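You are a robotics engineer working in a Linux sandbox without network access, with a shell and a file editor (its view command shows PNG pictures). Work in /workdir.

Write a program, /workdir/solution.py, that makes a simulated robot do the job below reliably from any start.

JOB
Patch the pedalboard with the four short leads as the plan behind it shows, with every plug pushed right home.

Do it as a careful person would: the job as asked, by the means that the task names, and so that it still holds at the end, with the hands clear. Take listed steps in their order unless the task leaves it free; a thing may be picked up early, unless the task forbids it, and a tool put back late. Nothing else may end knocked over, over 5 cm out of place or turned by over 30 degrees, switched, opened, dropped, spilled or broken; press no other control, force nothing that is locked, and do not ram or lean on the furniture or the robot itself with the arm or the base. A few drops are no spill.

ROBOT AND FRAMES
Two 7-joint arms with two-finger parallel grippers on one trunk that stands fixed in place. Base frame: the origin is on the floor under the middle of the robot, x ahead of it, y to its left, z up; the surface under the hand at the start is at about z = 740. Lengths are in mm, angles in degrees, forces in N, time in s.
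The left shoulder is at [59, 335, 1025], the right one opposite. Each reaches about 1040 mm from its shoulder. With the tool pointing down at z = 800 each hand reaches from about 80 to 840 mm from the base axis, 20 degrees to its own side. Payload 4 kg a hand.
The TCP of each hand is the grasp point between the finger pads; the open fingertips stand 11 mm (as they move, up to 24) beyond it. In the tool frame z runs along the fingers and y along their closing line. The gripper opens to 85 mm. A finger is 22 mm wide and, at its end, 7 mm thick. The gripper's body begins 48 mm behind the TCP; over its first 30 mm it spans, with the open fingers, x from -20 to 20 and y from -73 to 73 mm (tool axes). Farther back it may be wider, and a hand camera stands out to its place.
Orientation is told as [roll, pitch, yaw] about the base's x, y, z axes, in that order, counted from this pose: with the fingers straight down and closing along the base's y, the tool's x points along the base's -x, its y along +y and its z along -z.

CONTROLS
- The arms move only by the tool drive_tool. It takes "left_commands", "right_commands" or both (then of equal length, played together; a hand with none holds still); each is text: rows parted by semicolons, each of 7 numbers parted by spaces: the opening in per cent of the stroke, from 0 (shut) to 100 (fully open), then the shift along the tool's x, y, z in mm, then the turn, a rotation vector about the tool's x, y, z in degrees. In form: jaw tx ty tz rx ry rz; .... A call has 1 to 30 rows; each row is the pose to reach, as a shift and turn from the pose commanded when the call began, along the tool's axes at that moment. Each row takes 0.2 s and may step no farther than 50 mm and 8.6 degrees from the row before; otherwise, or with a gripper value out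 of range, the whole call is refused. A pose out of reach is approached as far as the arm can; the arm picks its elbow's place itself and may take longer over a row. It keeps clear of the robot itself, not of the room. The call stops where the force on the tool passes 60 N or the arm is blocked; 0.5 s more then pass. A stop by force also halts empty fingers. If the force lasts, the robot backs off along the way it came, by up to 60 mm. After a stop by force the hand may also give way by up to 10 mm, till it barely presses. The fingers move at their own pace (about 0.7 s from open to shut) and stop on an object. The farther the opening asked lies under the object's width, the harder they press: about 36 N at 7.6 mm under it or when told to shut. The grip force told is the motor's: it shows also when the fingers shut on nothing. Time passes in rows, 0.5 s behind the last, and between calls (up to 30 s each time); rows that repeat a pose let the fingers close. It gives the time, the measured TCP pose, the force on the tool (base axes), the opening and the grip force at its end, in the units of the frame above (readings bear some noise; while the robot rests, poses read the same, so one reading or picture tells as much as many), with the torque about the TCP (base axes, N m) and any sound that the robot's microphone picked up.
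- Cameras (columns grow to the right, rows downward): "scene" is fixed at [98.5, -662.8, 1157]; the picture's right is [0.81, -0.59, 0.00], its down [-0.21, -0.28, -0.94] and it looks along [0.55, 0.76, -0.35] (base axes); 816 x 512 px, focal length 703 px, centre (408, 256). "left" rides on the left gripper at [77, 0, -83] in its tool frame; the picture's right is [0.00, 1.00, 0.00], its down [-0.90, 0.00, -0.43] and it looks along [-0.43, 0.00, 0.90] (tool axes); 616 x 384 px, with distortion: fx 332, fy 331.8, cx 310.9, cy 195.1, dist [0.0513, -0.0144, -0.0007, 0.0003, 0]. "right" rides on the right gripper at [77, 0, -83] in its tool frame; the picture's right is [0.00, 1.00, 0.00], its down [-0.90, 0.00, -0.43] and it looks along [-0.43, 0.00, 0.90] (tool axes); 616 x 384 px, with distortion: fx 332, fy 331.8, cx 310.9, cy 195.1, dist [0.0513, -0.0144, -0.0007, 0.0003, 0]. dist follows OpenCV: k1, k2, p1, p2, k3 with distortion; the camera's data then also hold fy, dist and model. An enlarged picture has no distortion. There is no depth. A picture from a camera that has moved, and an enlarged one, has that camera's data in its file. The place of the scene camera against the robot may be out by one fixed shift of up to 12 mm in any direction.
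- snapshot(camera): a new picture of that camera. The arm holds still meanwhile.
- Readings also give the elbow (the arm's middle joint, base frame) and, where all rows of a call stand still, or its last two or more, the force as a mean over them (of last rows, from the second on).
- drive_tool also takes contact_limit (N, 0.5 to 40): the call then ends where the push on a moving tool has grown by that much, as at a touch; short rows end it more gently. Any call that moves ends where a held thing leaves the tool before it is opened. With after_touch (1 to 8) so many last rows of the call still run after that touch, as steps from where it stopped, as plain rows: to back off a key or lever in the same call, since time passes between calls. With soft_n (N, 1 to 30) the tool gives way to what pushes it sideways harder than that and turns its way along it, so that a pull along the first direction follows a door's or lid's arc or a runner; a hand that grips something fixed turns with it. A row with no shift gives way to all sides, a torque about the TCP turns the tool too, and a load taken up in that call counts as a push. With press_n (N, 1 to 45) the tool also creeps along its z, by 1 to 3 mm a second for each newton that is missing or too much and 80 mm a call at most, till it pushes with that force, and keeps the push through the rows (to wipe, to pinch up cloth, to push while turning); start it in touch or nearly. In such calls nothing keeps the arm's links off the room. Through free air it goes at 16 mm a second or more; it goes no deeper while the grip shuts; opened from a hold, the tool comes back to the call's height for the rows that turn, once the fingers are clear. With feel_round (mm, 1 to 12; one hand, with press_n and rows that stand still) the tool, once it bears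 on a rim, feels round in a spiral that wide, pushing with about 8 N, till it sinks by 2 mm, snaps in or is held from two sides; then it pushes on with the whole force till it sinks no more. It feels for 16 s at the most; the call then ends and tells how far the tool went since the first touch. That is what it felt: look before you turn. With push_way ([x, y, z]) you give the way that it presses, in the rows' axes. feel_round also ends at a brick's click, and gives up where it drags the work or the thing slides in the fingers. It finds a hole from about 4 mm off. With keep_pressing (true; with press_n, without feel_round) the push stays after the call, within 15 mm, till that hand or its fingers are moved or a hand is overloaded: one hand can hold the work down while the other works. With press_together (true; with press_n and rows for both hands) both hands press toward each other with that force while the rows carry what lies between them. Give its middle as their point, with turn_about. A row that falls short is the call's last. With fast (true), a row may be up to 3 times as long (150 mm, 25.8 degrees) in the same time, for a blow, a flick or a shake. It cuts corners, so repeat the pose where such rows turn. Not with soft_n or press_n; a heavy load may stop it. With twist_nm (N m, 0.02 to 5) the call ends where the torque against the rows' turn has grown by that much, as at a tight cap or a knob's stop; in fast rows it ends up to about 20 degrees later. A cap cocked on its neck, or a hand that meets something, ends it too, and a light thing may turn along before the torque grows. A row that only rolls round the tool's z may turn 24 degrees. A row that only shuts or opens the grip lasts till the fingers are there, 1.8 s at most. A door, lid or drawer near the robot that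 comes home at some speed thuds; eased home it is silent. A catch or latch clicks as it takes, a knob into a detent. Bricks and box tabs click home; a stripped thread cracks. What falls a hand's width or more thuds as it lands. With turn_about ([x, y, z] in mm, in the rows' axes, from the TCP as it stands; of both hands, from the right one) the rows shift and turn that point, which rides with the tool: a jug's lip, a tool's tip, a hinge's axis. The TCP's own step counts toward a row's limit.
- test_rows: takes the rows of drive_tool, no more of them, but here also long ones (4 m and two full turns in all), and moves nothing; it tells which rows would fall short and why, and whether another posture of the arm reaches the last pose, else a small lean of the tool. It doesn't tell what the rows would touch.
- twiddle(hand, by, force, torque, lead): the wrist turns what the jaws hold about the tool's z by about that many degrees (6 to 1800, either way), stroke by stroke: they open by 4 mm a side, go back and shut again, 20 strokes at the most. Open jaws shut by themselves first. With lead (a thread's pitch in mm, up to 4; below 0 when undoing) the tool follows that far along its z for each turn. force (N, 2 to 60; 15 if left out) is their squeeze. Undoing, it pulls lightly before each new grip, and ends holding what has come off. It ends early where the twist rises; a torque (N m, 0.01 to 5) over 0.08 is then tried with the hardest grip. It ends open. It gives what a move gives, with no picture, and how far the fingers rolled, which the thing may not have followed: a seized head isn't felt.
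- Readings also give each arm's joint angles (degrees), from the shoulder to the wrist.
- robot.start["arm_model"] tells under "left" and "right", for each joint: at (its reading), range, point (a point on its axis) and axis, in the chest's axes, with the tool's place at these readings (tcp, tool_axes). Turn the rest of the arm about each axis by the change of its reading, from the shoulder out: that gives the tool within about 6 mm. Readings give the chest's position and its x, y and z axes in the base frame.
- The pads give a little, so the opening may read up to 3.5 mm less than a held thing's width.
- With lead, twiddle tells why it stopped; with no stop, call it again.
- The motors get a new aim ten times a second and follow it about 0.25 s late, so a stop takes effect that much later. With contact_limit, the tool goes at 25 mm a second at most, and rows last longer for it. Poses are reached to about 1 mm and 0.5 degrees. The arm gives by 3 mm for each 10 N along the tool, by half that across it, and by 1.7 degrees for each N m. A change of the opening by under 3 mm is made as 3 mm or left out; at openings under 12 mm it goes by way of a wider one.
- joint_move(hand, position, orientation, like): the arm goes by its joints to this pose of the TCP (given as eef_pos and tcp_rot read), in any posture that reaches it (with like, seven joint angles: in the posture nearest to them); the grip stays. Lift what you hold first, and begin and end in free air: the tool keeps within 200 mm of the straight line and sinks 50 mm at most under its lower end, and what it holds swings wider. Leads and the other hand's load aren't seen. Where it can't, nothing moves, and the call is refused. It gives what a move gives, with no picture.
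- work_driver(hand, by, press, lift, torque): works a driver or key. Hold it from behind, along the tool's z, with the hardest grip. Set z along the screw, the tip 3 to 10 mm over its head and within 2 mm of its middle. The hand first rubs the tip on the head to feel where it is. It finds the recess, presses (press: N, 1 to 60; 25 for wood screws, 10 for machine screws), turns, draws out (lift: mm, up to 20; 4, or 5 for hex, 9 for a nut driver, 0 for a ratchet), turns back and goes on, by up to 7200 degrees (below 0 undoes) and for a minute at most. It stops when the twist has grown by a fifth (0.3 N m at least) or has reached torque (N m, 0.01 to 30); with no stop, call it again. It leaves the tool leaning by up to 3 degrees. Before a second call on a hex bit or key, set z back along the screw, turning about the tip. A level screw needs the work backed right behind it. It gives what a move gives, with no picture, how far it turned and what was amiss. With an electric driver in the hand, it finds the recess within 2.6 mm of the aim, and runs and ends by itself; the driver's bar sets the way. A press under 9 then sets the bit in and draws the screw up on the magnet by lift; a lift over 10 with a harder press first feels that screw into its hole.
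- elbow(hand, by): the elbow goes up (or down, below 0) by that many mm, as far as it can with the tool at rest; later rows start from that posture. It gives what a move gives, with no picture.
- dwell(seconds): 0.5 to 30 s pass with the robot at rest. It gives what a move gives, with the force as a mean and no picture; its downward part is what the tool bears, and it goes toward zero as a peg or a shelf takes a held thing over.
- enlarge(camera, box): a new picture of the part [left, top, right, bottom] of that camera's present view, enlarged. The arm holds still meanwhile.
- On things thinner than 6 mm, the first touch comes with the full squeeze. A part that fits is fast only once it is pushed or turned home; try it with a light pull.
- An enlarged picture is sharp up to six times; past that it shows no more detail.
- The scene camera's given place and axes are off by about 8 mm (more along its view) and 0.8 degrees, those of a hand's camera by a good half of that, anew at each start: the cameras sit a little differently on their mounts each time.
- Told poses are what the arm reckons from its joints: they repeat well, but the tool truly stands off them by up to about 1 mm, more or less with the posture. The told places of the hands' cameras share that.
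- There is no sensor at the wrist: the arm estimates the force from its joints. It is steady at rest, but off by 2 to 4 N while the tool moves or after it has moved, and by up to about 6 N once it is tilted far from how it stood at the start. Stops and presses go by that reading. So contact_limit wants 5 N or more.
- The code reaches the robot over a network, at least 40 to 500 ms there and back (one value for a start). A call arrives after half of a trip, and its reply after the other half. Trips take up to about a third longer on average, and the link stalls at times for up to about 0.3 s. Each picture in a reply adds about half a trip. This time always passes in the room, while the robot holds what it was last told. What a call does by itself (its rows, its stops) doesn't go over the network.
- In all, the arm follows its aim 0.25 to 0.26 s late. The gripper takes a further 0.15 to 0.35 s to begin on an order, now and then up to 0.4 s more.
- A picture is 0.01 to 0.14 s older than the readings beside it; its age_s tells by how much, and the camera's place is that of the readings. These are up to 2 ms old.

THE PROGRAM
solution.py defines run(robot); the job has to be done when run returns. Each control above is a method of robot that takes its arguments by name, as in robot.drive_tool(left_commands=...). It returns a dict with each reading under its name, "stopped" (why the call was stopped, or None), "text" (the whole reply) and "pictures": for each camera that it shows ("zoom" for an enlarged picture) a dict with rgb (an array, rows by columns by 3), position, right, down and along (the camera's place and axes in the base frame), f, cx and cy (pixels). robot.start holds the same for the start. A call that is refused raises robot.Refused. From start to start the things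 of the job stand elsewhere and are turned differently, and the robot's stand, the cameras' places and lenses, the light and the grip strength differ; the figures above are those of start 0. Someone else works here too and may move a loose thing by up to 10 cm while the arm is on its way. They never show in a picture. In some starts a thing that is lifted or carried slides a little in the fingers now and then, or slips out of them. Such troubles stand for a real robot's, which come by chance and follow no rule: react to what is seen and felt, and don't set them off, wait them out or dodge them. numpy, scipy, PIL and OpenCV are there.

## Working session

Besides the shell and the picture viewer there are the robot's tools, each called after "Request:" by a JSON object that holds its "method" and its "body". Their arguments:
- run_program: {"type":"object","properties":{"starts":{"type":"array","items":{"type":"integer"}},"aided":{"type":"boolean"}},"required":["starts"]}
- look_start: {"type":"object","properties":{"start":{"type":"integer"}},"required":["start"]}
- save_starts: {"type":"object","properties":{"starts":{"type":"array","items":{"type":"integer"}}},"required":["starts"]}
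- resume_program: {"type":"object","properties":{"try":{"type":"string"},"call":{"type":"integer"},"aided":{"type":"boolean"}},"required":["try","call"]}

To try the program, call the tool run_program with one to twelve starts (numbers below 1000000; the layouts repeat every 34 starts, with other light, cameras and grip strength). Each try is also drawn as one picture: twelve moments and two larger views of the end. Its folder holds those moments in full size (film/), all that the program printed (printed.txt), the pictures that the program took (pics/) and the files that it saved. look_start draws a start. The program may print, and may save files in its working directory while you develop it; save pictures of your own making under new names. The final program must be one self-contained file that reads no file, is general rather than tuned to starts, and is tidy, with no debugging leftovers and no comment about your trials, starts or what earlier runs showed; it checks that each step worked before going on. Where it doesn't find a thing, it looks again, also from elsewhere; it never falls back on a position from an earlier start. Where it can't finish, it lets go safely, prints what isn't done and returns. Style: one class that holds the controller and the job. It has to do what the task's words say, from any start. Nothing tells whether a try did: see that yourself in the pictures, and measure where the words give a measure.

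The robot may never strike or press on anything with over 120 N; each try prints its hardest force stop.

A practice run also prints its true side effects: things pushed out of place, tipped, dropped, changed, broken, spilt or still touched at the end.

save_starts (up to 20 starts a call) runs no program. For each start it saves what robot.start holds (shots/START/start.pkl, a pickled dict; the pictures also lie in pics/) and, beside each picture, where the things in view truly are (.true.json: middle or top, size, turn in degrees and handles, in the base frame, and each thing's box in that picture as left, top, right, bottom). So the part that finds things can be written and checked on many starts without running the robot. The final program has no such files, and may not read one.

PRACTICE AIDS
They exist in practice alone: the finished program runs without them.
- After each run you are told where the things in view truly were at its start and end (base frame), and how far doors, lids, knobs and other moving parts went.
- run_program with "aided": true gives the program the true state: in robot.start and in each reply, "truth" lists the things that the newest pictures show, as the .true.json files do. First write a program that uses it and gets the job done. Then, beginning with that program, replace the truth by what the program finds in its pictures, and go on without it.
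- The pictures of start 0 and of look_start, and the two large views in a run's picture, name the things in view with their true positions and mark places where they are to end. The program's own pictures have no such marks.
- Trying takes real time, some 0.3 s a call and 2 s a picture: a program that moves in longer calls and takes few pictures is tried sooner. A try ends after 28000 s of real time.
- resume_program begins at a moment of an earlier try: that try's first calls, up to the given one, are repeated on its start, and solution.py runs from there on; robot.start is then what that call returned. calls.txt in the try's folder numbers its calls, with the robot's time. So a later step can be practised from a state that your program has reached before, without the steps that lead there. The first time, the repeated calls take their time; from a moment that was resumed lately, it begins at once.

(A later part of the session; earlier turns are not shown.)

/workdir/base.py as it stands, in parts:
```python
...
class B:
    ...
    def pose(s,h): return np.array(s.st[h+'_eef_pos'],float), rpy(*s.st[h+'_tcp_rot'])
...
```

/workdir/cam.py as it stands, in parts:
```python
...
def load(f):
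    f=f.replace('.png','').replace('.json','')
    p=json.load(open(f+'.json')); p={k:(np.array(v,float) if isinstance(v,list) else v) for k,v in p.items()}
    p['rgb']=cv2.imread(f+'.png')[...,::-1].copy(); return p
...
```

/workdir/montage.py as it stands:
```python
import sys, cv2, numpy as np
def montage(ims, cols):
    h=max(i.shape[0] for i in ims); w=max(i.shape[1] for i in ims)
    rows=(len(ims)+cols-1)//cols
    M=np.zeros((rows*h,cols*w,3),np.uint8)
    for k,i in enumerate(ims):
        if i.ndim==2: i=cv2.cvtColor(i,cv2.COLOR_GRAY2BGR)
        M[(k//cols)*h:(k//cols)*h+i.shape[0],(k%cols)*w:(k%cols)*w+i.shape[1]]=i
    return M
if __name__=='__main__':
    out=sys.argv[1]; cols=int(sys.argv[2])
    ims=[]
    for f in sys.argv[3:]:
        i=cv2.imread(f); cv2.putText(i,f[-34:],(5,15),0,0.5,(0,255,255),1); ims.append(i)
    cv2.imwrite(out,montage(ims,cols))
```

Request:
{"method": "run_program", "body": {"starts": [9,12,14,33], "aided": true}}

```text
start 9: the program ran to its end; ended at 46 s after 33 calls; force stops 0; side effects: none; picture: runs/008_start9/film.png
truly, at the start (base frame, mm): red patch lead middle [463.0, -33.0, 743.0]; red jack plug middle [463.0, 174.0, 747.0], turned 160.0 degrees; red jack plug middle [462.0, -240.0, 747.0], turned 169.0 degrees; yellow patch lead middle [525.0, -22.0, 743.0]; yellow jack plug middle [519.0, 185.0, 747.0], turned 176.0 degrees; yellow jack plug middle [530.0, -229.0, 747.0], turned 5.0 degrees; green patch lead middle [582.0, -36.0, 743.0]; green jack plug middle [593.0, 171.0, 747.0], turned 160.0 degrees; green jack plug middle [571.0, -243.0, 747.0], turned 15.0 degrees; purple patch lead middle [632.0, -20.0, 743.0]; purple jack plug middle [631.0, 187.0, 747.0], turned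 174.0 degrees; purple jack plug middle [632.0, -227.0, 747.0], turned 3.0 degrees; green blade switch middle [483.0, -345.0, 763.0], turned -90.0 degrees; pedalboard middle [725.0, 2.0, 781.0], turned -90.0 degrees; cream switch tip middle [458.0, -410.0, 748.0], turned -90.0 degrees; red scrap tray middle [548.0, 320.0, 756.0], turned -90.0 degrees
truly, at the end (base frame, mm): red patch lead middle [463.0, -33.0, 743.0]; red jack plug middle [463.0, 174.0, 747.0], turned 160.0 degrees; red jack plug middle [462.0, -240.0, 747.0], turned 169.0 degrees; yellow patch lead middle [525.0, -22.0, 743.0]; yellow jack plug middle [519.0, 185.0, 747.0], turned 176.0 degrees; yellow jack plug middle [530.0, -229.0, 747.0], turned 5.0 degrees; green patch lead middle [582.0, -36.0, 743.0]; green jack plug middle [593.0, 171.0, 747.0], turned 160.0 degrees; green jack plug middle [571.0, -243.0, 747.0], turned 15.0 degrees; purple patch lead middle [632.0, -20.0, 743.0]; purple jack plug middle [631.0, 187.0, 747.0], turned 174.0 degrees; purple jack plug middle [632.0, -227.0, 747.0], turned 3.0 degrees; green blade switch middle [483.0, -345.0, 763.0], turned -90.0 degrees; cream switch tip middle [458.0, -410.0, 748.0], turned -90.0 degrees; blue shielding can middle [525.0, 515.0, 841.0], turned -90.0 degrees; red scrap tray middle [548.0, 320.0, 756.0], turned -90.0 degrees
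 left t 1.2 [470.1, 170.0, 1049.7] [0.0, 0.1, -0.1] F [-0.3, -0.1, 0.3] T [-0.08, 0.15, -0.11] open 85.2 0.0 None
[-10.5, 25.5, -49.1, 82.2, 19.2, 81.0, 141.3]
 right t 2.4 [470.0, -170.7, 1050.3] [-0.1, -0.1, 0.0] F [0.0, 1.1, -1.3] T [-0.04, -0.06, 0.01] open 85.2 0.1 None
[-10.9, 25.4, -49.6, 82.4, 19.5, 81.0, 141.0]
[{'name': 'pedalboard', 'centre': [725.0, 2.0, 781.0], 'size': [470.0, 140.0, 82.0], 'yaw': -90.0, 'tilt': 0, 'foot_top_z': [740.0, 822.0]}]
 left t 9.5 [585.0, 141.5, 870.8] [-0.1, -25.0, 0.1] F [-0.8, 0.8, -1.2] T [-0.27, -0.06, -0.05] open 85.2 0.0 None
[7.1, 35.3, -27.1, 104.4, 56.1, 32.0, 107.3]
 left t 13.2 [575.5, 131.4, 829.2] [-0.2, -9.8, 90.0] F [-1.5, -1.4, 0.3] T [0.11, -0.16, -0.2] open 85.2 0.0 None
[18.3, 48.7, -14.4, 75.6, 21.9, 62.9, 50.4]
 left t 15.8 [585.1, 62.4, 850.2] [0.1, -20.2, 45.0] F [-2.1, 0.2, 0.1] T [0.0, -0.22, -0.23] open 85.2 0.2 None
[27.5, 48.1, -18.4, 76.8, 39.2, 61.3, 74.3]
 left t 18.9 [595.4, 91.6, 850.4] [-35.9, -12.2, -6.2] F [0.0, 0.1, 0.8] T [-0.13, 0.12, -0.19] open 85.2 0.1 None
[-28.3, 65.8, -67.9, 92.0, 38.8, 37.2, 152.4]
 left t 21.3 [564.6, -17.5, 890.3] [-11.1, -24.7, 4.8] F [-1.2, 1.1, -1.2] T [-0.24, -0.15, -0.15] open 85.2 0.0 None
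[20.6, 38.2, -28.3, 95.1, 51.3, 33.7, 98.2]
 left t 23.4 [565.4, 91.4, 969.6] [-0.2, 0.0, 0.0] F [-0.7, -0.7, 0.1] T [0.08, 0.0, -0.05] open 85.2 0.1 None
[7.1, 42.2, -37.1, 66.6, 24.3, 78.5, 138.4]
 right t 28.8 [585.2, -137.7, 870.6] [0.2, -24.9, -0.2] F [0.6, 1.3, -1.6] T [-0.11, -0.06, -0.13] open 85.2 0.1 None
[8.6, 35.1, -25.2, 104.0, 54.1, 31.4, 108.6]
 right t 32.5 [575.6, -128.7, 829.5] [0.1, -10.1, -90.0] F [-0.8, 0.3, -1.8] T [0.03, -0.19, -0.03] open 85.2 0.0 None
[19.8, 48.8, -12.3, 75.0, 20.4, 63.3, 51.3]
 right t 35.1 [585.2, -58.2, 850.9] [-0.3, -19.9, -44.9] F [0.6, 0.5, -1.0] T [-0.04, -0.01, 0.01] open 85.2 0.1 None
[28.6, 48.1, -16.8, 75.9, 37.4, 61.3, 75.6]
 right t 38.2 [595.1, -88.5, 850.0] [35.9, -12.6, 6.0] F [-0.7, 0.0, -0.5] T [0.17, -0.27, -0.04] open 85.2 0.1 None
[-27.8, 65.1, -66.8, 92.5, 37.9, 35.8, 152.8]
 right t 40.6 [564.4, 22.2, 890.0] [11.4, -24.3, -4.6] F [-0.7, 1.1, -1.5] T [0.01, -0.23, -0.01] open 85.2 0.0 None
[22.5, 37.9, -25.5, 94.5, 47.4, 32.5, 101.4]
 right t 42.8 [564.3, -87.2, 970.5] [-0.2, -0.3, 0.3] F [0.5, 0.9, 1.6] T [-0.07, 0.03, -0.05] open 85.2 0.0 None
[10.7, 40.8, -30.5, 66.6, 20.2, 77.4, 141.1]

start 12: the program ran to its end; ended at 50 s after 33 calls; force stops 0; side effects: none; picture: runs/008_start12/film.png
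truly, at the start (base frame, mm): red patch lead middle [464.0, 44.0, 743.0]; red jack plug middle [445.0, 250.0, 747.0], turned 165.0 degrees; red jack plug middle [483.0, -162.0, 747.0], turned 174.0 degrees; yellow patch lead middle [521.0, 0.0, 743.0]; yellow jack plug middle [512.0, 206.0, 747.0], turned 177.0 degrees; yellow jack plug middle [530.0, -207.0, 747.0], turned 6.0 degrees; green patch lead middle [590.0, -16.0, 743.0]; green jack plug middle [594.0, 191.0, 747.0], turned 160.0 degrees; green jack plug middle [586.0, -223.0, 747.0], turned 21.0 degrees; purple patch lead middle [628.0, 76.0, 743.0]; purple jack plug middle [645.0, 282.0, 747.0], turned 170.0 degrees; purple jack plug middle [610.0, -130.0, 747.0], turned -2.0 degrees; red scrap tray middle [548.0, 320.0, 756.0], turned -90.0 degrees; blue shielding can middle [525.0, 515.0, 841.0], turned -90.0 degrees; green blade switch middle [483.0, -345.0, 763.0], turned -90.0 degrees; cream switch tip middle [458.0, -410.0, 748.0], turned -90.0 degrees
truly, at the end (base frame, mm): red patch lead middle [464.0, 44.0, 743.0]; red jack plug middle [445.0, 250.0, 747.0], turned 165.0 degrees; red jack plug middle [483.0, -162.0, 747.0], turned 174.0 degrees; yellow patch lead middle [521.0, 0.0, 743.0]; yellow jack plug middle [512.0, 206.0, 747.0], turned 177.0 degrees; yellow jack plug middle [530.0, -207.0, 747.0], turned 6.0 degrees; green patch lead middle [590.0, -16.0, 743.0]; green jack plug middle [594.0, 191.0, 747.0], turned 160.0 degrees; green jack plug middle [586.0, -223.0, 747.0], turned 21.0 degrees; purple patch lead middle [628.0, 76.0, 743.0]; purple jack plug middle [645.0, 282.0, 747.0], turned 170.0 degrees; purple jack plug middle [610.0, -130.0, 747.0], turned -2.0 degrees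; green blade switch middle [483.0, -345.0, 763.0], turned -90.0 degrees; cream switch tip middle [458.0, -410.0, 748.0], turned -90.0 degrees; blue shielding can middle [525.0, 515.0, 841.0], turned -90.0 degrees; red scrap tray middle [548.0, 320.0, 756.0], turned -90.0 degrees
 left t 7.5 [470.0, 170.1, 1049.4] [0.1, 0.0, -0.2] F [-0.4, 0.4, 0.0] T [-0.12, 0.07, 0.14] open 85.2 0.0 None
[-10.4, 25.5, -49.0, 82.3, 19.2, 81.0, 141.4]
 right t 9.3 [470.4, -169.4, 1049.9] [0.1, -0.1, 0.1] F [-1.3, -0.3, 0.9] T [0.14, -0.09, 0.28] open 85.2 0.0 None
[-10.6, 25.4, -49.2, 82.3, 19.2, 80.8, 141.3]
[{'name': 'pedalboard', 'centre': [746.0, 28.0, 781.0], 'size': [470.0, 140.0, 82.0], 'yaw': -91.0, 'tilt': 0, 'foot_top_z': [740.0, 822.0]}]
 left t 15.8 [607.6, 166.9, 869.9] [0.0, -25.3, -0.2] F [0.9, -0.2, 0.4] T [-0.09, 0.07, 0.08] open 85.2 0.0 None
[3.0, 36.4, -27.3, 102.6, 55.2, 31.1, 112.6]
 left t 19.3 [595.9, 157.8, 830.2] [0.0, -10.0, 90.1] F [1.2, 0.3, 0.3] T [-0.24, 0.24, 0.02] open 85.2 0.1 None
[15.7, 49.6, -13.7, 73.3, 21.7, 63.9, 54.2]
 left t 21.6 [606.0, 88.1, 849.9] [-0.1, -19.9, 44.8] F [0.7, 1.4, 0.9] T [-0.42, 0.33, -0.01] open 85.2 0.0 None
[24.2, 48.1, -18.0, 76.6, 39.0, 59.7, 78.1]
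 left t 24.5 [615.8, 117.9, 850.4] [-35.7, -12.3, -6.1] F [1.7, -0.3, 0.7] T [0.12, 0.34, -0.23] open 85.2 0.0 None
[-30.0, 66.9, -67.8, 88.0, 36.3, 40.6, 157.9]
 left t 26.6 [586.0, 8.7, 890.7] [-11.5, -24.5, 4.8] F [0.8, 1.2, -0.1] T [-0.17, 0.25, -0.03] open 85.2 0.1 None
[16.9, 38.1, -27.5, 94.9, 47.8, 31.5, 105.0]
 left t 28.6 [586.1, 117.2, 970.2] [0.1, -0.2, 0.2] F [0.8, 0.9, -0.3] T [-0.23, 0.32, -0.08] open 85.2 0.1 None
[5.4, 42.9, -35.3, 64.4, 23.8, 79.3, 142.3]
 right t 33.8 [606.7, -113.1, 870.2] [0.0, -24.9, -0.2] F [-1.4, -0.2, 0.8] T [0.06, -0.03, 0.33] open 85.2 0.0 None
[10.6, 38.4, -26.0, 97.8, 52.9, 35.2, 109.9]
 right t 37.3 [596.2, -102.1, 829.9] [0.0, -10.2, -90.1] F [-2.4, 0.0, -1.2] T [-0.16, -0.33, 0.39] open 85.2 0.1 None
[21.7, 52.6, -12.7, 66.6, 20.4, 68.1, 51.3]
 right t 39.6 [605.8, -31.3, 850.2] [0.1, -19.9, -44.8] F [-1.5, 0.0, -0.2] T [0.05, -0.02, 0.19] open 85.2 0.0 None
[30.3, 51.9, -16.7, 67.8, 36.9, 64.8, 77.5]
 right t 42.6 [616.1, -62.6, 850.0] [36.1, -12.6, 6.0] F [-1.6, 0.5, -1.0] T [0.15, -0.11, 0.31] open 85.2 0.1 None
[-23.2, 66.1, -65.5, 87.0, 36.4, 37.1, 153.5]
 right t 44.8 [586.5, 48.1, 890.5] [10.9, -24.3, -4.4] F [-0.3, 1.0, -0.6] T [-0.04, 0.05, 0.1] open 85.2 0.1 None
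[23.2, 42.1, -27.8, 86.9, 47.9, 37.5, 102.8]
 right t 46.8 [584.9, -62.0, 970.0] [0.0, -0.2, -0.1] F [-2.4, 0.0, -0.2] T [0.04, -0.28, 0.2] open 85.2 0.1 None
[13.4, 45.2, -31.3, 58.5, 22.0, 81.3, 139.8]

start 14: the program ran to its end; ended at 71 s after 33 calls; force stops 0; side effects: none; picture: runs/008_start14/film.png
truly, at the start (base frame, mm): red patch lead middle [454.0, -64.0, 743.0]; red jack plug middle [431.0, 142.0, 747.0], turned 166.0 degrees; red jack plug middle [477.0, -269.0, 747.0], turned 175.0 degrees; yellow patch lead middle [534.0, -97.0, 743.0]; yellow jack plug middle [538.0, 110.0, 747.0], turned 173.0 degrees; yellow jack plug middle [529.0, -304.0, 747.0], turned 2.0 degrees; green patch lead middle [586.0, -88.0, 743.0]; green jack plug middle [593.0, 119.0, 747.0], turned 159.0 degrees; green jack plug middle [580.0, -295.0, 747.0], turned 20.0 degrees; purple patch lead middle [660.0, 9.0, 743.0]; purple jack plug middle [709.0, 210.0, 747.0], turned -8.0 degrees; purple jack plug middle [610.0, -192.0, 747.0], turned 156.0 degrees; red scrap tray middle [548.0, 220.0, 756.0], turned -90.0 degrees; green blade switch middle [483.0, -445.0, 763.0], turned -90.0 degrees; cream switch tip middle [458.0, -510.0, 748.0], turned -90.0 degrees; blue shielding can middle [525.0, 415.0, 841.0], turned -90.0 degrees
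truly, at the end (base frame, mm): red patch lead middle [454.0, -64.0, 743.0]; red jack plug middle [431.0, 142.0, 747.0], turned 166.0 degrees; red jack plug middle [477.0, -269.0, 747.0], turned 175.0 degrees; yellow patch lead middle [534.0, -97.0, 743.0]; yellow jack plug middle [538.0, 110.0, 747.0], turned 173.0 degrees; yellow jack plug middle [529.0, -304.0, 747.0], turned 2.0 degrees; green patch lead middle [586.0, -88.0, 743.0]; green jack plug middle [593.0, 119.0, 747.0], turned 159.0 degrees; green jack plug middle [580.0, -295.0, 747.0], turned 20.0 degrees; purple patch lead middle [660.0, 9.0, 743.0]; purple jack plug middle [709.0, 210.0, 747.0], turned -8.0 degrees; purple jack plug middle [610.0, -192.0, 747.0], turned 156.0 degrees; blue shielding can middle [525.0, 415.0, 841.0], turned -90.0 degrees; green blade switch middle [483.0, -445.0, 763.0], turned -90.0 degrees; big power valve middle [525.0, 532.0, 848.0], turned -90.0 degrees; red scrap tray middle [548.0, 220.0, 756.0], turned -90.0 degrees
 left t 1.9 [469.9, 170.5, 1050.4] [-0.1, 0.1, 0.0] F [1.2, 0.3, 1.0] T [0.17, 0.03, 0.05] open 85.3 0.1 None
[-10.6, 25.3, -48.9, 82.2, 18.9, 81.0, 141.5]
 right t 17.7 [470.5, -170.4, 1050.0] [-0.2, 0.1, 0.1] F [0.6, -0.2, 0.5] T [-0.07, -0.04, 0.03] open 85.3 0.2 None
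[-10.3, 25.5, -48.9, 82.1, 19.2, 81.2, 141.4]
[{'name': 'pedalboard', 'centre': [750.0, -114.0, 781.0], 'size': [470.0, 140.0, 82.0], 'yaw': -91.0, 'tilt': 0, 'foot_top_z': [740.0, 823.0]}]
 left t 26.4 [609.3, 25.1, 870.5] [-0.3, -24.8, 0.2] F [0.1, -1.4, 0.2] T [0.12, 0.19, 0.36] open 85.3 0.0 None
[18.1, 44.3, -30.4, 87.4, 55.1, 44.6, 104.4]
 left t 30.7 [600.4, 16.6, 830.3] [0.0, -10.3, 89.9] F [-0.3, -1.0, 0.1] T [0.11, -0.01, -0.01] open 85.3 0.0 None
[27.7, 60.0, -17.7, 51.1, 24.0, 77.8, 45.7]
 left t 33.8 [609.8, -54.4, 850.3] [-0.1, -19.9, 45.1] F [0.2, -1.4, -1.3] T [0.23, 0.01, -0.02] open 85.3 0.1 None
[36.6, 61.1, -21.2, 48.3, 39.5, 76.9, 76.7]
 left t 37.5 [620.2, -23.6, 850.0] [-36.0, -12.3, -6.2] F [0.7, 0.6, 1.8] T [0.29, 0.09, -0.08] open 85.3 0.0 None
[-12.1, 67.1, -64.4, 81.0, 40.0, 36.7, 145.1]
 left t 41.1 [590.2, -134.3, 889.2] [-11.1, -24.6, 4.5] F [1.1, -0.2, 1.3] T [0.22, 0.17, -0.02] open 85.3 0.0 None
[30.7, 49.8, -30.7, 72.6, 50.6, 46.8, 100.0]
 left t 43.8 [589.1, -24.0, 970.3] [0.0, 0.0, 0.2] F [-0.2, -0.2, -0.3] T [0.09, 0.02, -0.01] open 85.3 0.0 None
[23.2, 53.5, -33.9, 41.8, 26.6, 89.8, 134.7]
 right t 51.0 [609.7, -253.3, 869.6] [0.3, -24.9, -0.2] F [-0.5, -0.3, -0.6] T [-0.1, -0.27, -0.06] open 85.3 0.0 None
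[-6.9, 33.8, -24.6, 106.6, 48.3, 24.2, 127.2]
 right t 55.3 [600.1, -244.7, 830.3] [0.1, -10.0, -90.0] F [-0.6, 0.4, -0.2] T [-0.11, -0.08, 0.06] open 85.3 0.1 None
[10.2, 46.2, -7.4, 79.6, 17.7, 58.3, 64.6]
 right t 58.4 [610.0, -173.8, 850.3] [-0.1, -20.1, -44.8] F [-0.4, 0.5, -1.0] T [-0.09, -0.1, -0.07] open 85.3 0.0 None
[18.8, 43.1, -12.0, 86.0, 36.1, 51.1, 84.9]
 right t 62.1 [620.3, -204.4, 849.6] [36.0, -12.3, 6.1] F [1.1, -1.0, 0.3] T [0.08, 0.06, 0.09] open 85.3 0.1 None
[-39.5, 69.1, -70.2, 86.4, 34.3, 47.2, 167.5]
 right t 65.0 [589.7, -93.6, 889.1] [11.1, -24.3, -4.6] F [1.4, -0.4, -0.8] T [-0.08, 0.05, -0.04] open 85.3 0.1 None
[6.4, 34.3, -27.4, 102.6, 44.2, 25.2, 114.7]
 right t 68.1 [589.7, -203.0, 971.4] [-0.2, -0.2, 0.2] F [0.3, 1.0, 0.3] T [-0.16, -0.03, -0.04] open 85.3 0.0 None
[-6.3, 40.7, -39.3, 70.2, 25.3, 77.4, 148.9]

start 33: the program ran to its end; ended at 50 s after 33 calls; force stops 0; side effects: none; picture: runs/008_start33/film.png
truly, at the start (base frame, mm): red patch lead middle [523.0, 82.0, 743.0]; red jack plug middle [512.0, 288.0, 747.0], turned 163.0 degrees; red jack plug middle [534.0, -125.0, 747.0], turned 172.0 degrees; yellow patch lead middle [597.0, 69.0, 743.0]; yellow jack plug middle [598.0, 276.0, 747.0], turned 175.0 degrees; yellow jack plug middle [596.0, -138.0, 747.0], turned 3.0 degrees; green patch lead middle [631.0, 77.0, 743.0]; green jack plug middle [634.0, 284.0, 747.0], turned 160.0 degrees; green jack plug middle [628.0, -130.0, 747.0], turned 22.0 degrees; purple patch lead middle [676.0, 96.0, 743.0]; purple jack plug middle [680.0, 303.0, 747.0], turned 173.0 degrees; purple jack plug middle [672.0, -111.0, 747.0], turned 2.0 degrees; green blade switch middle [533.0, -245.0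, 763.0], turned -90.0 degrees; red scrap tray middle [598.0, 420.0, 756.0], turned -90.0 degrees; cream switch tip middle [508.0, -310.0, 748.0], turned -90.0 degrees; blue shielding can middle [575.0, 615.0, 841.0], turned -90.0 degrees
truly, at the end (base frame, mm): red patch lead middle [523.0, 82.0, 743.0]; red jack plug middle [512.0, 288.0, 747.0], turned 163.0 degrees; red jack plug middle [534.0, -125.0, 747.0], turned 172.0 degrees; yellow patch lead middle [597.0, 69.0, 743.0]; yellow jack plug middle [598.0, 276.0, 747.0], turned 175.0 degrees; yellow jack plug middle [596.0, -138.0, 747.0], turned 3.0 degrees; green patch lead middle [631.0, 77.0, 743.0]; green jack plug middle [634.0, 284.0, 747.0], turned 160.0 degrees; green jack plug middle [628.0, -130.0, 747.0], turned 22.0 degrees; purple patch lead middle [676.0, 96.0, 743.0]; purple jack plug middle [680.0, 303.0, 747.0], turned 173.0 degrees; purple jack plug middle [672.0, -111.0, 747.0], turned 2.0 degrees; cream switch tip middle [508.0, -310.0, 748.0], turned -90.0 degrees; green blade switch middle [533.0, -245.0, 763.0], turned -90.0 degrees; red scrap tray middle [598.0, 420.0, 756.0], turned -90.0 degrees; red pickguard middle [672.0, -318.0, 763.0], turned -90.0 degrees
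 left t 2.2 [470.3, 169.5, 1049.9] [0.1, 0.1, -0.1] F [-0.6, -1.3, 0.5] T [0.04, -0.12, -0.01] open 85.2 0.0 None
[-10.3, 25.5, -49.1, 82.1, 19.3, 81.1, 141.2]
 right t 4.4 [470.5, -170.5, 1049.8] [0.2, 0.3, 0.1] F [0.9, -0.8, 0.6] T [0.17, 0.01, -0.12] open 85.2 0.1 None
[-10.4, 25.5, -48.7, 82.1, 18.8, 81.1, 141.7]
[{'name': 'pedalboard', 'centre': [778.0, 82.0, 781.0], 'size': [470.0, 140.0, 82.0], 'yaw': -91.0, 'tilt': 0, 'foot_top_z': [740.0, 822.0]}]
 left t 12.3 [638.1, 221.5, 870.5] [-0.2, -25.4, 0.1] F [-0.4, -1.9, 1.0] T [0.21, -0.02, 0.08] open 85.2 0.1 None
[-5.5, 38.0, -29.1, 100.1, 52.8, 29.9, 122.3]
 left t 16.0 [628.3, 212.3, 830.2] [0.1, -9.9, 90.3] F [1.0, -1.9, 1.6] T [0.21, 0.21, -0.12] open 85.2 0.0 None
[10.2, 51.1, -13.0, 69.9, 21.6, 64.8, 60.8]
 left t 18.6 [637.7, 140.5, 849.9] [0.2, -20.1, 44.8] F [-0.8, -3.6, -0.7] T [0.31, -0.17, 0.06] open 85.2 0.2 None
[18.6, 48.2, -17.2, 76.3, 39.0, 57.8, 83.9]
 left t 21.7 [648.0, 173.1, 849.8] [-36.0, -12.5, -6.4] F [-1.9, -0.6, 1.8] T [0.1, -0.44, 0.1] open 85.2 0.1 None
[-33.8, 70.2, -69.5, 80.5, 34.4, 48.3, 166.7]
 left t 24.0 [617.7, 60.9, 889.4] [-10.9, -24.4, 4.7] F [-0.4, -0.4, 0.4] T [-0.08, -0.04, 0.04] open 85.2 0.1 None
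[9.8, 38.4, -27.5, 94.4, 43.6, 29.9, 115.0]
 left t 26.1 [618.8, 172.9, 970.9] [-0.1, 0.2, -0.1] F [0.2, -1.1, 2.1] T [0.01, 0.04, -0.04] open 85.2 0.1 None
[-1.0, 45.6, -38.0, 60.3, 26.2, 81.9, 148.5]
 right t 31.8 [639.2, -58.9, 870.5] [-0.1, -25.2, -0.3] F [1.3, -2.8, -0.8] T [0.41, -0.04, 0.06] open 85.2 0.0 None
[15.8, 44.2, -26.6, 86.1, 51.2, 41.8, 111.4]
 right t 35.5 [628.1, -48.1, 830.0] [0.1, -10.1, -89.9] F [1.4, -1.0, 0.8] T [0.16, 0.16, -0.09] open 85.2 0.1 None
[25.7, 60.5, -13.7, 49.2, 20.9, 77.6, 51.3]
 right t 38.7 [637.1, 22.4, 849.7] [0.0, -19.8, -45.0] F [2.2, -2.2, 0.0] T [0.24, 0.27, -0.12] open 85.2 0.1 None
[34.5, 60.3, -16.0, 48.9, 35.2, 74.2, 81.9]
 right t 42.0 [648.6, -8.1, 850.1] [35.9, -12.2, 6.4] F [0.5, 0.9, -1.4] T [0.08, -0.09, -0.19] open 85.2 0.1 None
[-13.9, 67.5, -62.5, 76.2, 33.0, 40.2, 154.7]
 right t 44.2 [617.5, 102.1, 890.3] [11.1, -24.5, -4.7] F [0.3, -3.3, -1.5] T [0.49, -0.11, 0.06] open 85.2 0.1 None
[28.3, 48.5, -26.6, 73.2, 45.0, 43.5, 106.7]
 right t 46.5 [617.5, -8.0, 969.8] [-0.2, -0.1, 0.0] F [1.8, -1.4, 0.9] T [0.36, 0.23, -0.22] open 85.2 0.0 None
[22.1, 53.9, -27.2, 39.0, 21.9, 90.4, 141.2]
```

```bash
cd /workdir; ls runs; D=$(ls -d runs/* | tail -1); ls $D; cat $D/printed.txt | cut -c1-150; df -h . | tail -1; python3 montage.py v/a.png 4 $(ls $D/pics/*.png | grep -v 000_ )
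```

```text
003_start0
004_start0
005_start0
006_start0
007_start0
008_start12
008_start14
008_start33
008_start9
calls.txt
data.pkl
film
film.png
pics
printed.txt
solution.py
 left t 1.2 [470.1, 170.0, 1049.7] [0.0, 0.1, -0.1] F [-0.3, -0.1, 0.3] T [-0.08, 0.15, -0.11] open 85.2 0.0 None
[-10.5, 25.5, -49.1, 82.2, 19.2, 81.0, 141.3]
 right t 2.4 [470.0, -170.7, 1050.3] [-0.1, -0.1, 0.0] F [0.0, 1.1, -1.3] T [-0.04, -0.06, 0.01] open 85.2 0.1 None
[-10.9, 25.4, -49.6, 82.4, 19.5, 81.0, 141.0]
[{'name': 'pedalboard', 'centre': [725.0, 2.0, 781.0], 'size': [470.0, 140.0, 82.0], 'yaw': -90.0, 'tilt': 0, 'foot_top_z': [740.0, 822.0]}]
 left t 9.5 [585.0, 141.5, 870.8] [-0.1, -25.0, 0.1] F [-0.8, 0.8, -1.2] T [-0.27, -0.06, -0.05] open 85.2 0.0 None
[7.1, 35.3, -27.1, 104.4, 56.1, 32.0, 107.3]
 left t 13.2 [575.5, 131.4, 829.2] [-0.2, -9.8, 90.0] F [-1.5, -1.4, 0.3] T [0.11, -0.16, -0.2] open 85.2 0.0 None
[18.3, 48.7, -14.4, 75.6, 21.9, 62.9, 50.4]
 left t 15.8 [585.1, 62.4, 850.2] [0.1, -20.2, 45.0] F [-2.1, 0.2, 0.1] T [0.0, -0.22, -0.23] open 85.2 0.2 None
[27.5, 48.1, -18.4, 76.8, 39.2, 61.3, 74.3]
 left t 18.9 [595.4, 91.6, 850.4] [-35.9, -12.2, -6.2] F [0.0, 0.1, 0.8] T [-0.13, 0.12, -0.19] open 85.2 0.1 None
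[-28.3, 65.8, -67.9, 92.0, 38.8, 37.2, 152.4]
 left t 21.3 [564.6, -17.5, 890.3] [-11.1, -24.7, 4.8] F [-1.2, 1.1, -1.2] T [-0.24, -0.15, -0.15] open 85.2 0.0 None
[20.6, 38.2, -28.3, 95.1, 51.3, 33.7, 98.2]
 left t 23.4 [565.4, 91.4, 969.6] [-0.2, 0.0, 0.0] F [-0.7, -0.7, 0.1] T [0.08, 0.0, -0.05] open 85.2 0.1 None
[7.1, 42.2, -37.1, 66.6, 24.3, 78.5, 138.4]
 right t 28.8 [585.2, -137.7, 870.6] [0.2, -24.9, -0.2] F [0.6, 1.3, -1.6] T [-0.11, -0.06, -0.13] open 85.2 0.1 None
[8.6, 35.1, -25.2, 104.0, 54.1, 31.4, 108.6]
 right t 32.5 [575.6, -128.7, 829.5] [0.1, -10.1, -90.0] F [-0.8, 0.3, -1.8] T [0.03, -0.19, -0.03] open 85.2 0.0 None
[19.8, 48.8, -12.3, 75.0, 20.4, 63.3, 51.3]
 right t 35.1 [585.2, -58.2, 850.9] [-0.3, -19.9, -44.9] F [0.6, 0.5, -1.0] T [-0.04, -0.01, 0.01] open 85.2 0.1 None
[28.6, 48.1, -16.8, 75.9, 37.4, 61.3, 75.6]
 right t 38.2 [595.1, -88.5, 850.0] [35.9, -12.6, 6.0] F [-0.7, 0.0, -0.5] T [0.17, -0.27, -0.04] open 85.2 0.1 None
[-27.8, 65.1, -66.8, 92.5, 37.9, 35.8, 152.8]
 right t 40.6 [564.4, 22.2, 890.0] [11.4, -24.3, -4.6] F [-0.7, 1.1, -1.5] T [0.01, -0.23, -0.01] open 85.2 0.0 None
[22.5, 37.9, -25.5, 94.5, 47.4, 32.5, 101.4]
 right t 42.8 [564.3, -87.2, 970.5] [-0.2, -0.3, 0.3] F [0.5, 0.9, 1.6] T [-0.07, 0.03, -0.05] open 85.2 0.0 None
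[10.7, 40.8, -30.5, 66.6, 20.2, 77.4, 141.1]
/dev/vda        252G  1.7G   80G   3% /
```

```bash
cd /workdir; D=runs/008_start14; python3 montage.py v/a.png 3 $(ls $D/pics/*.png | grep -v 000_ | head -9)
```

```text
(no output)
```

View /workdir/v/a.png

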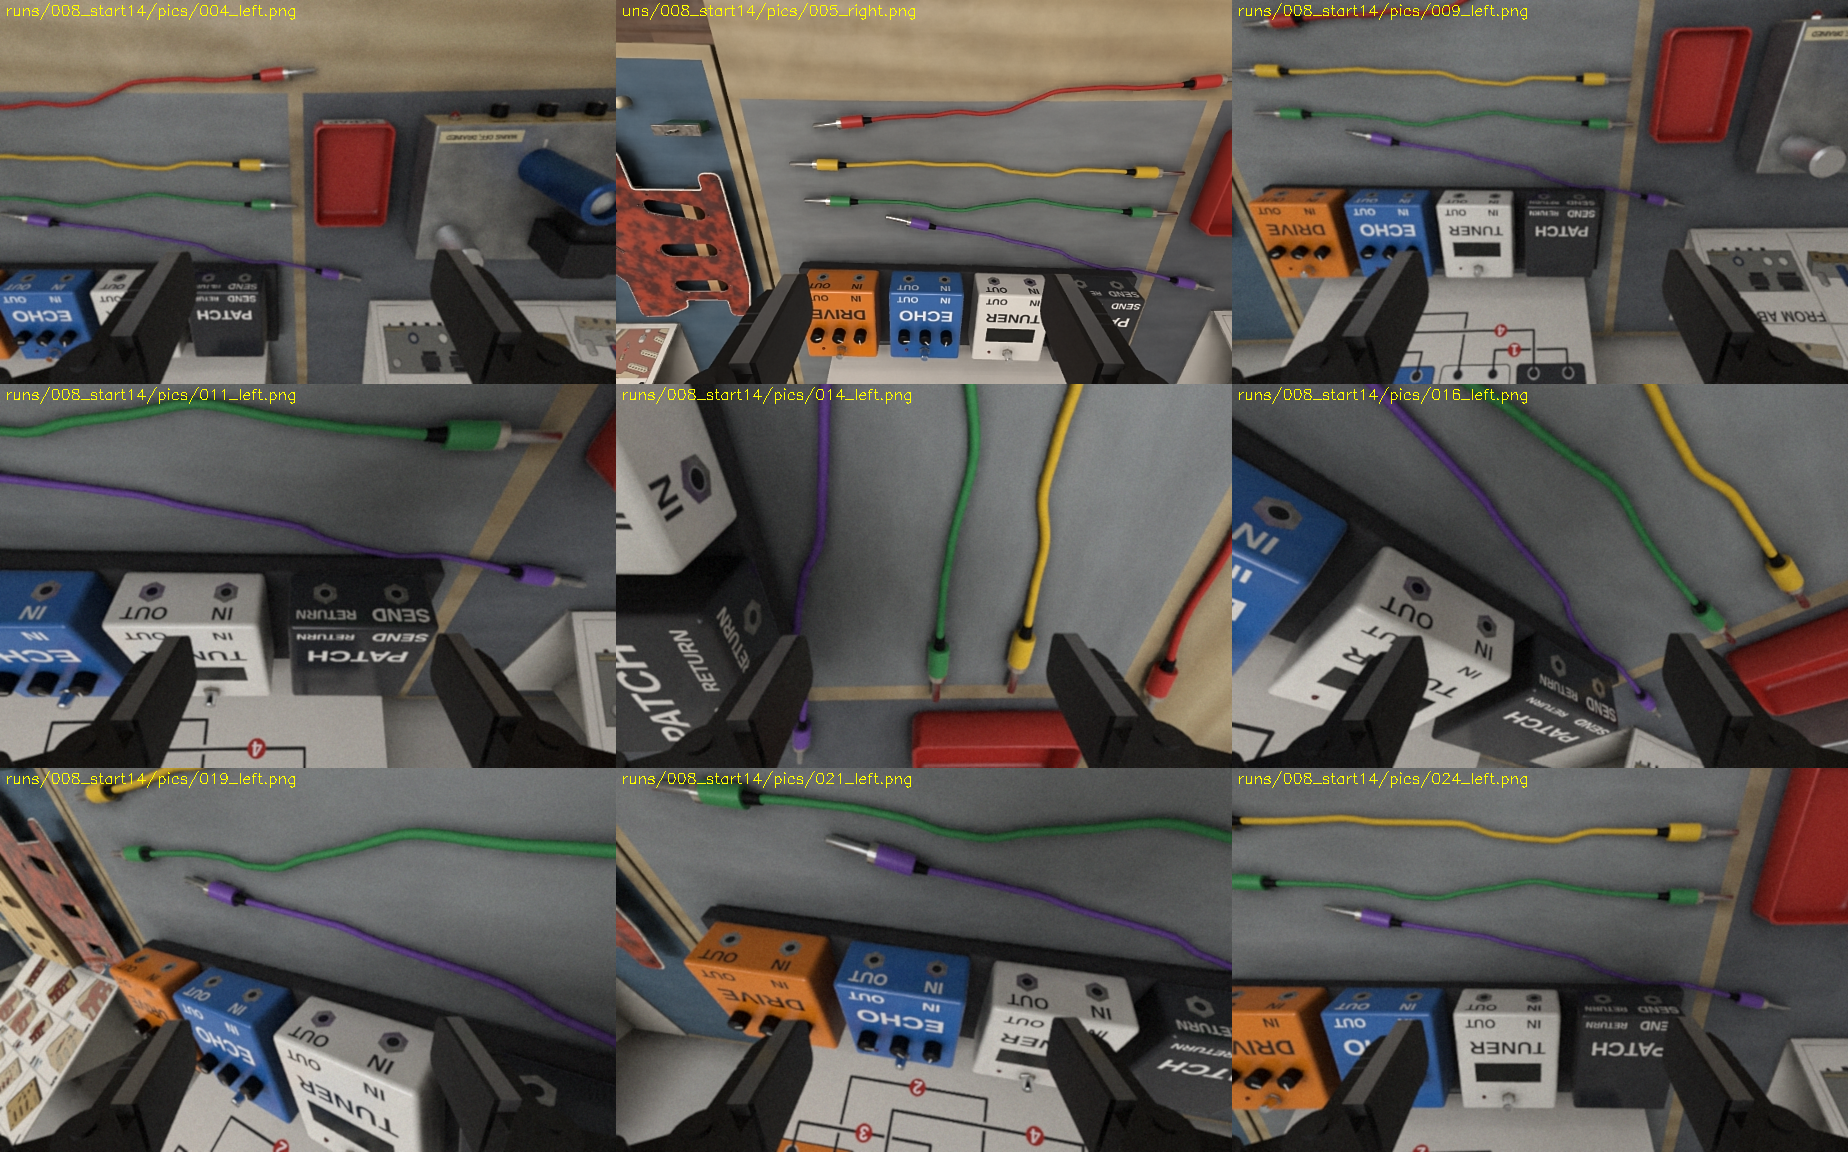

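```bash
cd /workdir; mkdir -p src; cat > src/a_geom.py <<'E'
"""Patch a pedalboard with four short leads, as the plan behind it shows."""

import cv2
import numpy as np
from scipy.optimize import least_squares, minimize
from scipy.spatial.transform import Rotation

UP = np.array([0.0, 0.0, 1.0])
TOOL_DOWN = np.diag([-1.0, 1.0, -1.0])
SIDE = {"left": 1, "right": -1}
OTHER = {"left": "right", "right": "left"}

# The board's frame lies midway between the sockets: x into the pedals, y left, z up.
SOCKET_HEIGHT = 40.0
PEDAL_Y = (171.0, 57.0, -57.0, -171.0)
PEDAL_HALF_WIDTH, PEDAL_DEPTH, PEDAL_FOOT, PEDAL_TOP = 47.0, 120.0, -20.0, 25.0
SOCKETS = np.array([[0.0, y + dy, 0.0] for y in PEDAL_Y for dy in (24, -24)])
HOLE_RADIUS, NUT_RADIUS = 3.7, 6.8

# Hue (degrees) and least chroma in the plane of log(R/G) and log(B/G).
COLOURS = {"red": (-5, 0.55), "yellow": (-80, 0.7), "green": (-147, 0.45),
           "purple": (60, 0.4), "orange": (-66, 0.8), "blue": (144, 0.5)}


def turn(axes, angles):
    return Rotation.from_euler(axes, angles, degrees=True).as_matrix()


def unit(vector):
    return vector / np.linalg.norm(vector, axis=-1, keepdims=True)


def grid(*axes):
    """All combinations of the given values, one in each row."""
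    return np.stack(np.meshgrid(*axes, indexing="ij"), -1).reshape(-1, len(axes)).astype(float)


def place(poses, points):
    """Points of a level frame in the base frame, for poses (x, y, z, yaw)."""
    poses = np.asarray(poses, float)[..., None, :]
    points = np.atleast_2d(points)
    cos, sin = np.cos(np.radians(poses[..., 3])), np.sin(np.radians(poses[..., 3]))
    x, y, z = points[..., 0], points[..., 1], points[..., 2]
    return poses[..., :3] + np.stack([cos * x - sin * y, sin * x + cos * y, z + 0 * cos], -1)


def within(pose, points):
    """Base-frame points in the level frame (x, y, z, yaw)."""
    return (np.asarray(points, float) - pose[:3]) @ turn("z", pose[3])


# ---------------------------------------------------------------- pictures

def make_view(picture, hand):
    """A picture as an ideal pinhole view, with its camera as the robot tells it."""
    focal = np.array([picture["f"], picture.get("fy", picture["f"])], float)
    centre = np.array([picture["cx"], picture["cy"]], float) - 0.5
    rgb = np.ascontiguousarray(picture["rgb"])
    if picture.get("dist") is not None:
        matrix = np.array([[focal[0], 0, centre[0]], [0, focal[1], centre[1]], [0, 0, 1]])
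        maps = cv2.initUndistortRectifyMap(matrix, np.array(picture["dist"], float), None, matrix,
                                           rgb.shape[1::-1], cv2.CV_32FC1)
        rgb = cv2.remap(rgb, *maps, cv2.INTER_CUBIC, borderMode=cv2.BORDER_REPLICATE)
    axes = np.array([picture["right"], picture["down"], picture["along"]], float).T
    return {"rgb": rgb.astype(np.float32), "focal": focal, "centre": centre, "hand": hand,
            "eye": np.array(picture["position"], float), "axes": axes, "maps": {}}


def remount(view, mount):
    """The view with its camera shifted (mm) and turned (degrees) in its own axes."""
    twist = Rotation.from_rotvec(mount[3:], degrees=True).as_matrix()
    return dict(view, eye=view["eye"] + view["axes"] @ mount[:3], axes=view["axes"] @ twist)


def project(view, points):
    local = (points - view["eye"]) @ view["axes"]
    return local[..., :2] / np.maximum(local[..., 2:], 1e-3) * view["focal"] + view["centre"]


def in_picture(view, points, border=0):
    pixels = project(view, points)
    size = np.array(view["rgb"].shape[1::-1])
    return ((pixels >= border) & (pixels <= size - 1 - border)).all(-1)


def read_pixels(image, pixels):
    """Interpolated values of an image at any array of pixels; zero outside it."""
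    flat = np.clip(pixels.reshape(-1, 2), -9, 9999).astype(np.float32)
    padded = np.concatenate([flat, np.zeros((-len(flat) % 512, 2), np.float32)])
    values = cv2.remap(image, padded.reshape(-1, 512, 2), None, cv2.INTER_LINEAR)
    return values.reshape(len(padded), -1)[:len(flat)].reshape(pixels.shape[:-1] + image.shape[2:])


def sample(view, image, points):
    return read_pixels(image, project(view, points))


def colour_map(view, name):
    """How surely each pixel has the named colour, from 0 to 1."""
    if name not in view["maps"]:
        log = np.log(cv2.GaussianBlur(view["rgb"], (0, 0), 0.7) + 8)
        a, b = log[..., 0] - log[..., 1], log[..., 2] - log[..., 1]
        hue, least = COLOURS[name]
        off = np.abs((np.degrees(np.arctan2(b, a)) - hue + 180) % 360 - 180)
        strong = np.clip((np.hypot(a, b) - least) / 0.3 + 0.5, 0, 1)
        view["maps"][name] = (strong * np.clip((32 - off) / 12, 0, 1)).astype(np.float32)
    return view["maps"][name]

E
cat > src/b_board.py <<'E'

# ---------------------------------------------------------------- the board

def socket_response(view, board, socket, reach):
    """How much the face looks like a dark hole in a ring, round where a socket should be."""
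    step = 0.25
    ring = np.arange(-NUT_RADIUS, NUT_RADIUS + step, step)
    ring -= ring.mean()
    radius = np.hypot(*np.meshgrid(ring, ring))
    mask = (radius <= NUT_RADIUS).astype(np.float32)
    template = np.clip((radius - HOLE_RADIUS) / 1.2 + 0.5, 0, 1).astype(np.float32)
    shifts = np.arange(-reach, reach + step / 2, step)
    span = np.arange(len(shifts) + len(ring) - 1) * step
    span -= span.mean()
    points = place(board, SOCKETS[socket] + grid([0], span, span))
    patch = sample(view, np.sqrt(view["rgb"].max(2)), points).reshape(len(span), -1)
    match = cv2.matchTemplate(patch, template, cv2.TM_CCOEFF_NORMED, mask=mask)
    return np.clip(np.nan_to_num(match), -1, 1), shifts


def find_sockets(view, board, sockets, reach, least=0.72):
    """The pixels of those empty sockets that the view shows clearly."""
    sockets = [s for s in sockets if in_picture(view, place(board, SOCKETS[s]), 4)[0]]
    found = {}
    if not sockets:
        return found
    responses, shifts = zip(*(socket_response(view, board, s, reach) for s in sockets))
    shifts = shifts[0]
    total = sum(cv2.dilate(np.maximum(r, 0), np.ones((9, 9))) ** 3 for r in responses)
    i, j = np.unravel_index(total.argmax(), total.shape)
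    near = np.hypot(*np.meshgrid(shifts - shifts[i], shifts - shifts[j], indexing="ij")) < 4
    for socket, response in zip(sockets, responses):
        best = response[near].max()
        if best > least:
            weight = np.where(near, np.maximum(response - best + 0.06, 0), 0)
            offset = np.array([0, weight.sum(1) @ shifts, weight.sum(0) @ shifts]) / weight.sum()
            found[socket] = project(view, place(board, SOCKETS[socket] + offset))[0]
    return found

E
cat > dev.py <<'E'
import glob, pickle, numpy as np
src=''.join(open(f).read() for f in sorted(glob.glob('/workdir/src/[a-d]_*.py')))
exec(src)
from montage import montage
np.set_printoptions(precision=2,suppress=True,linewidth=200)
E
python3 - <<'E'
from dev import *
for s in (9,12,14,33):
    bd,data=pickle.load(open(f'runs/008_start{s}/data.pkl','rb'))
    board=np.array([bd['centre'][0]-70,bd['centre'][1],780,bd['yaw']+90.])
    print(s,board)
    obs=[]
    for tag,h,p,(tp,tR),th in data:
        v=make_view(p,h)
        if s==9: print('  ',tag,h,tR.T@(v['eye']-tp))
        if tag.startswith('cal'):
            f=find_sockets(v,board,range(8),14)
            obs+= [(v,k,px) for k,px in f.items()]
            print(' ',''.join(map(str,f)),end='')
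    def res(x,pr=True):
        r=[]
        for v,k,px in obs:
            w=remount(v,x[4:10] if v['hand']=='left' else x[10:16]); P=place(x[:4],SOCKETS[k])[0]
            r+=list((project(w,P)-px)*np.linalg.norm(P-w['eye'])/332/0.4)
        return np.r_[r,x[4:]/np.tile([4,4,4,.5,.5,.5],2)] if pr else np.array(r)*0.4
    o=least_squares(res,np.r_[board,np.zeros(12)],loss='soft_l1')
    r=res(o.x,False)
    print('\n',o.x,'rms',r.std().round(2),abs(r).max().round(2))
E
```

```text
9 [655.   2. 780.   0.]
   over left [ 77.2   -0.13 -82.4 ]
   over right [ 76.05  -0.75 -83.73]
   top left [ 77.49  -0.49 -82.93]
   cal0 left [ 77.24  -0.46 -82.58]
  1234   cal1 left [ 77.52   0.01 -82.9 ]
  12   cal2 left [ 77.05  -0.49 -82.8 ]
  1234   cal3 left [ 77.39   0.25 -82.85]
  23   cal4 left [ 77.22  -0.11 -82.39]
  3456   cal5 left [ 77.4   -0.59 -82.8 ]
  23   cal0 right [ 76.99  -1.18 -83.04]
  34567   cal1 right [ 75.89   0.25 -83.2 ]
  56   cal2 right [ 76.02  -0.68 -82.92]
  34567   cal3 right [ 76.63  -0.28 -83.71]
  123456   cal4 right [ 76.43  -0.97 -83.42]
  0123456   cal5 right [ 76.67  -0.69 -83.4 ]
  1234567
 [653.86   0.32 780.56  -0.12  -0.66   4.9    3.68  -0.35  -0.53  -0.21  -5.12  -0.16  -2.1   -0.52   0.42   0.18] rms 0.37 2.11
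12 [676.  28. 780.  -1.]
  1234  12  1234  34567  4567  23456  34567  56  34567  0123456  0123456  1234567
 [674.23  28.9  780.9   -0.89   1.61   2.48   5.98   0.17  -0.62   0.02   0.89  -2.71   1.58  -0.53   0.22  -0.22] rms 0.3 1.3
14 [ 680. -114.  780.   -1.]
  01234  12  01234  234567  1234567  0123456  4567  56  34567  456  3456  4567
 [ 679.63 -113.26  781.23   -1.4    -1.24    0.91   -1.37   -0.38    0.24    0.47    1.03   -7.63   -4.33   -0.27   -0.06   -0.15] rms 0.21 1.06
33 [708.  82. 780.  -1.]
  01234  12  1234  234567  1234567  1234567  34567  56  34567  23456  0123456  234567
 [706.87  82.08 781.45  -0.53  -1.59   2.7    1.7    0.13  -0.14  -0.27  -3.68   1.95  -1.94   0.09  -0.25   0.06] rms 0.36 1.15
```

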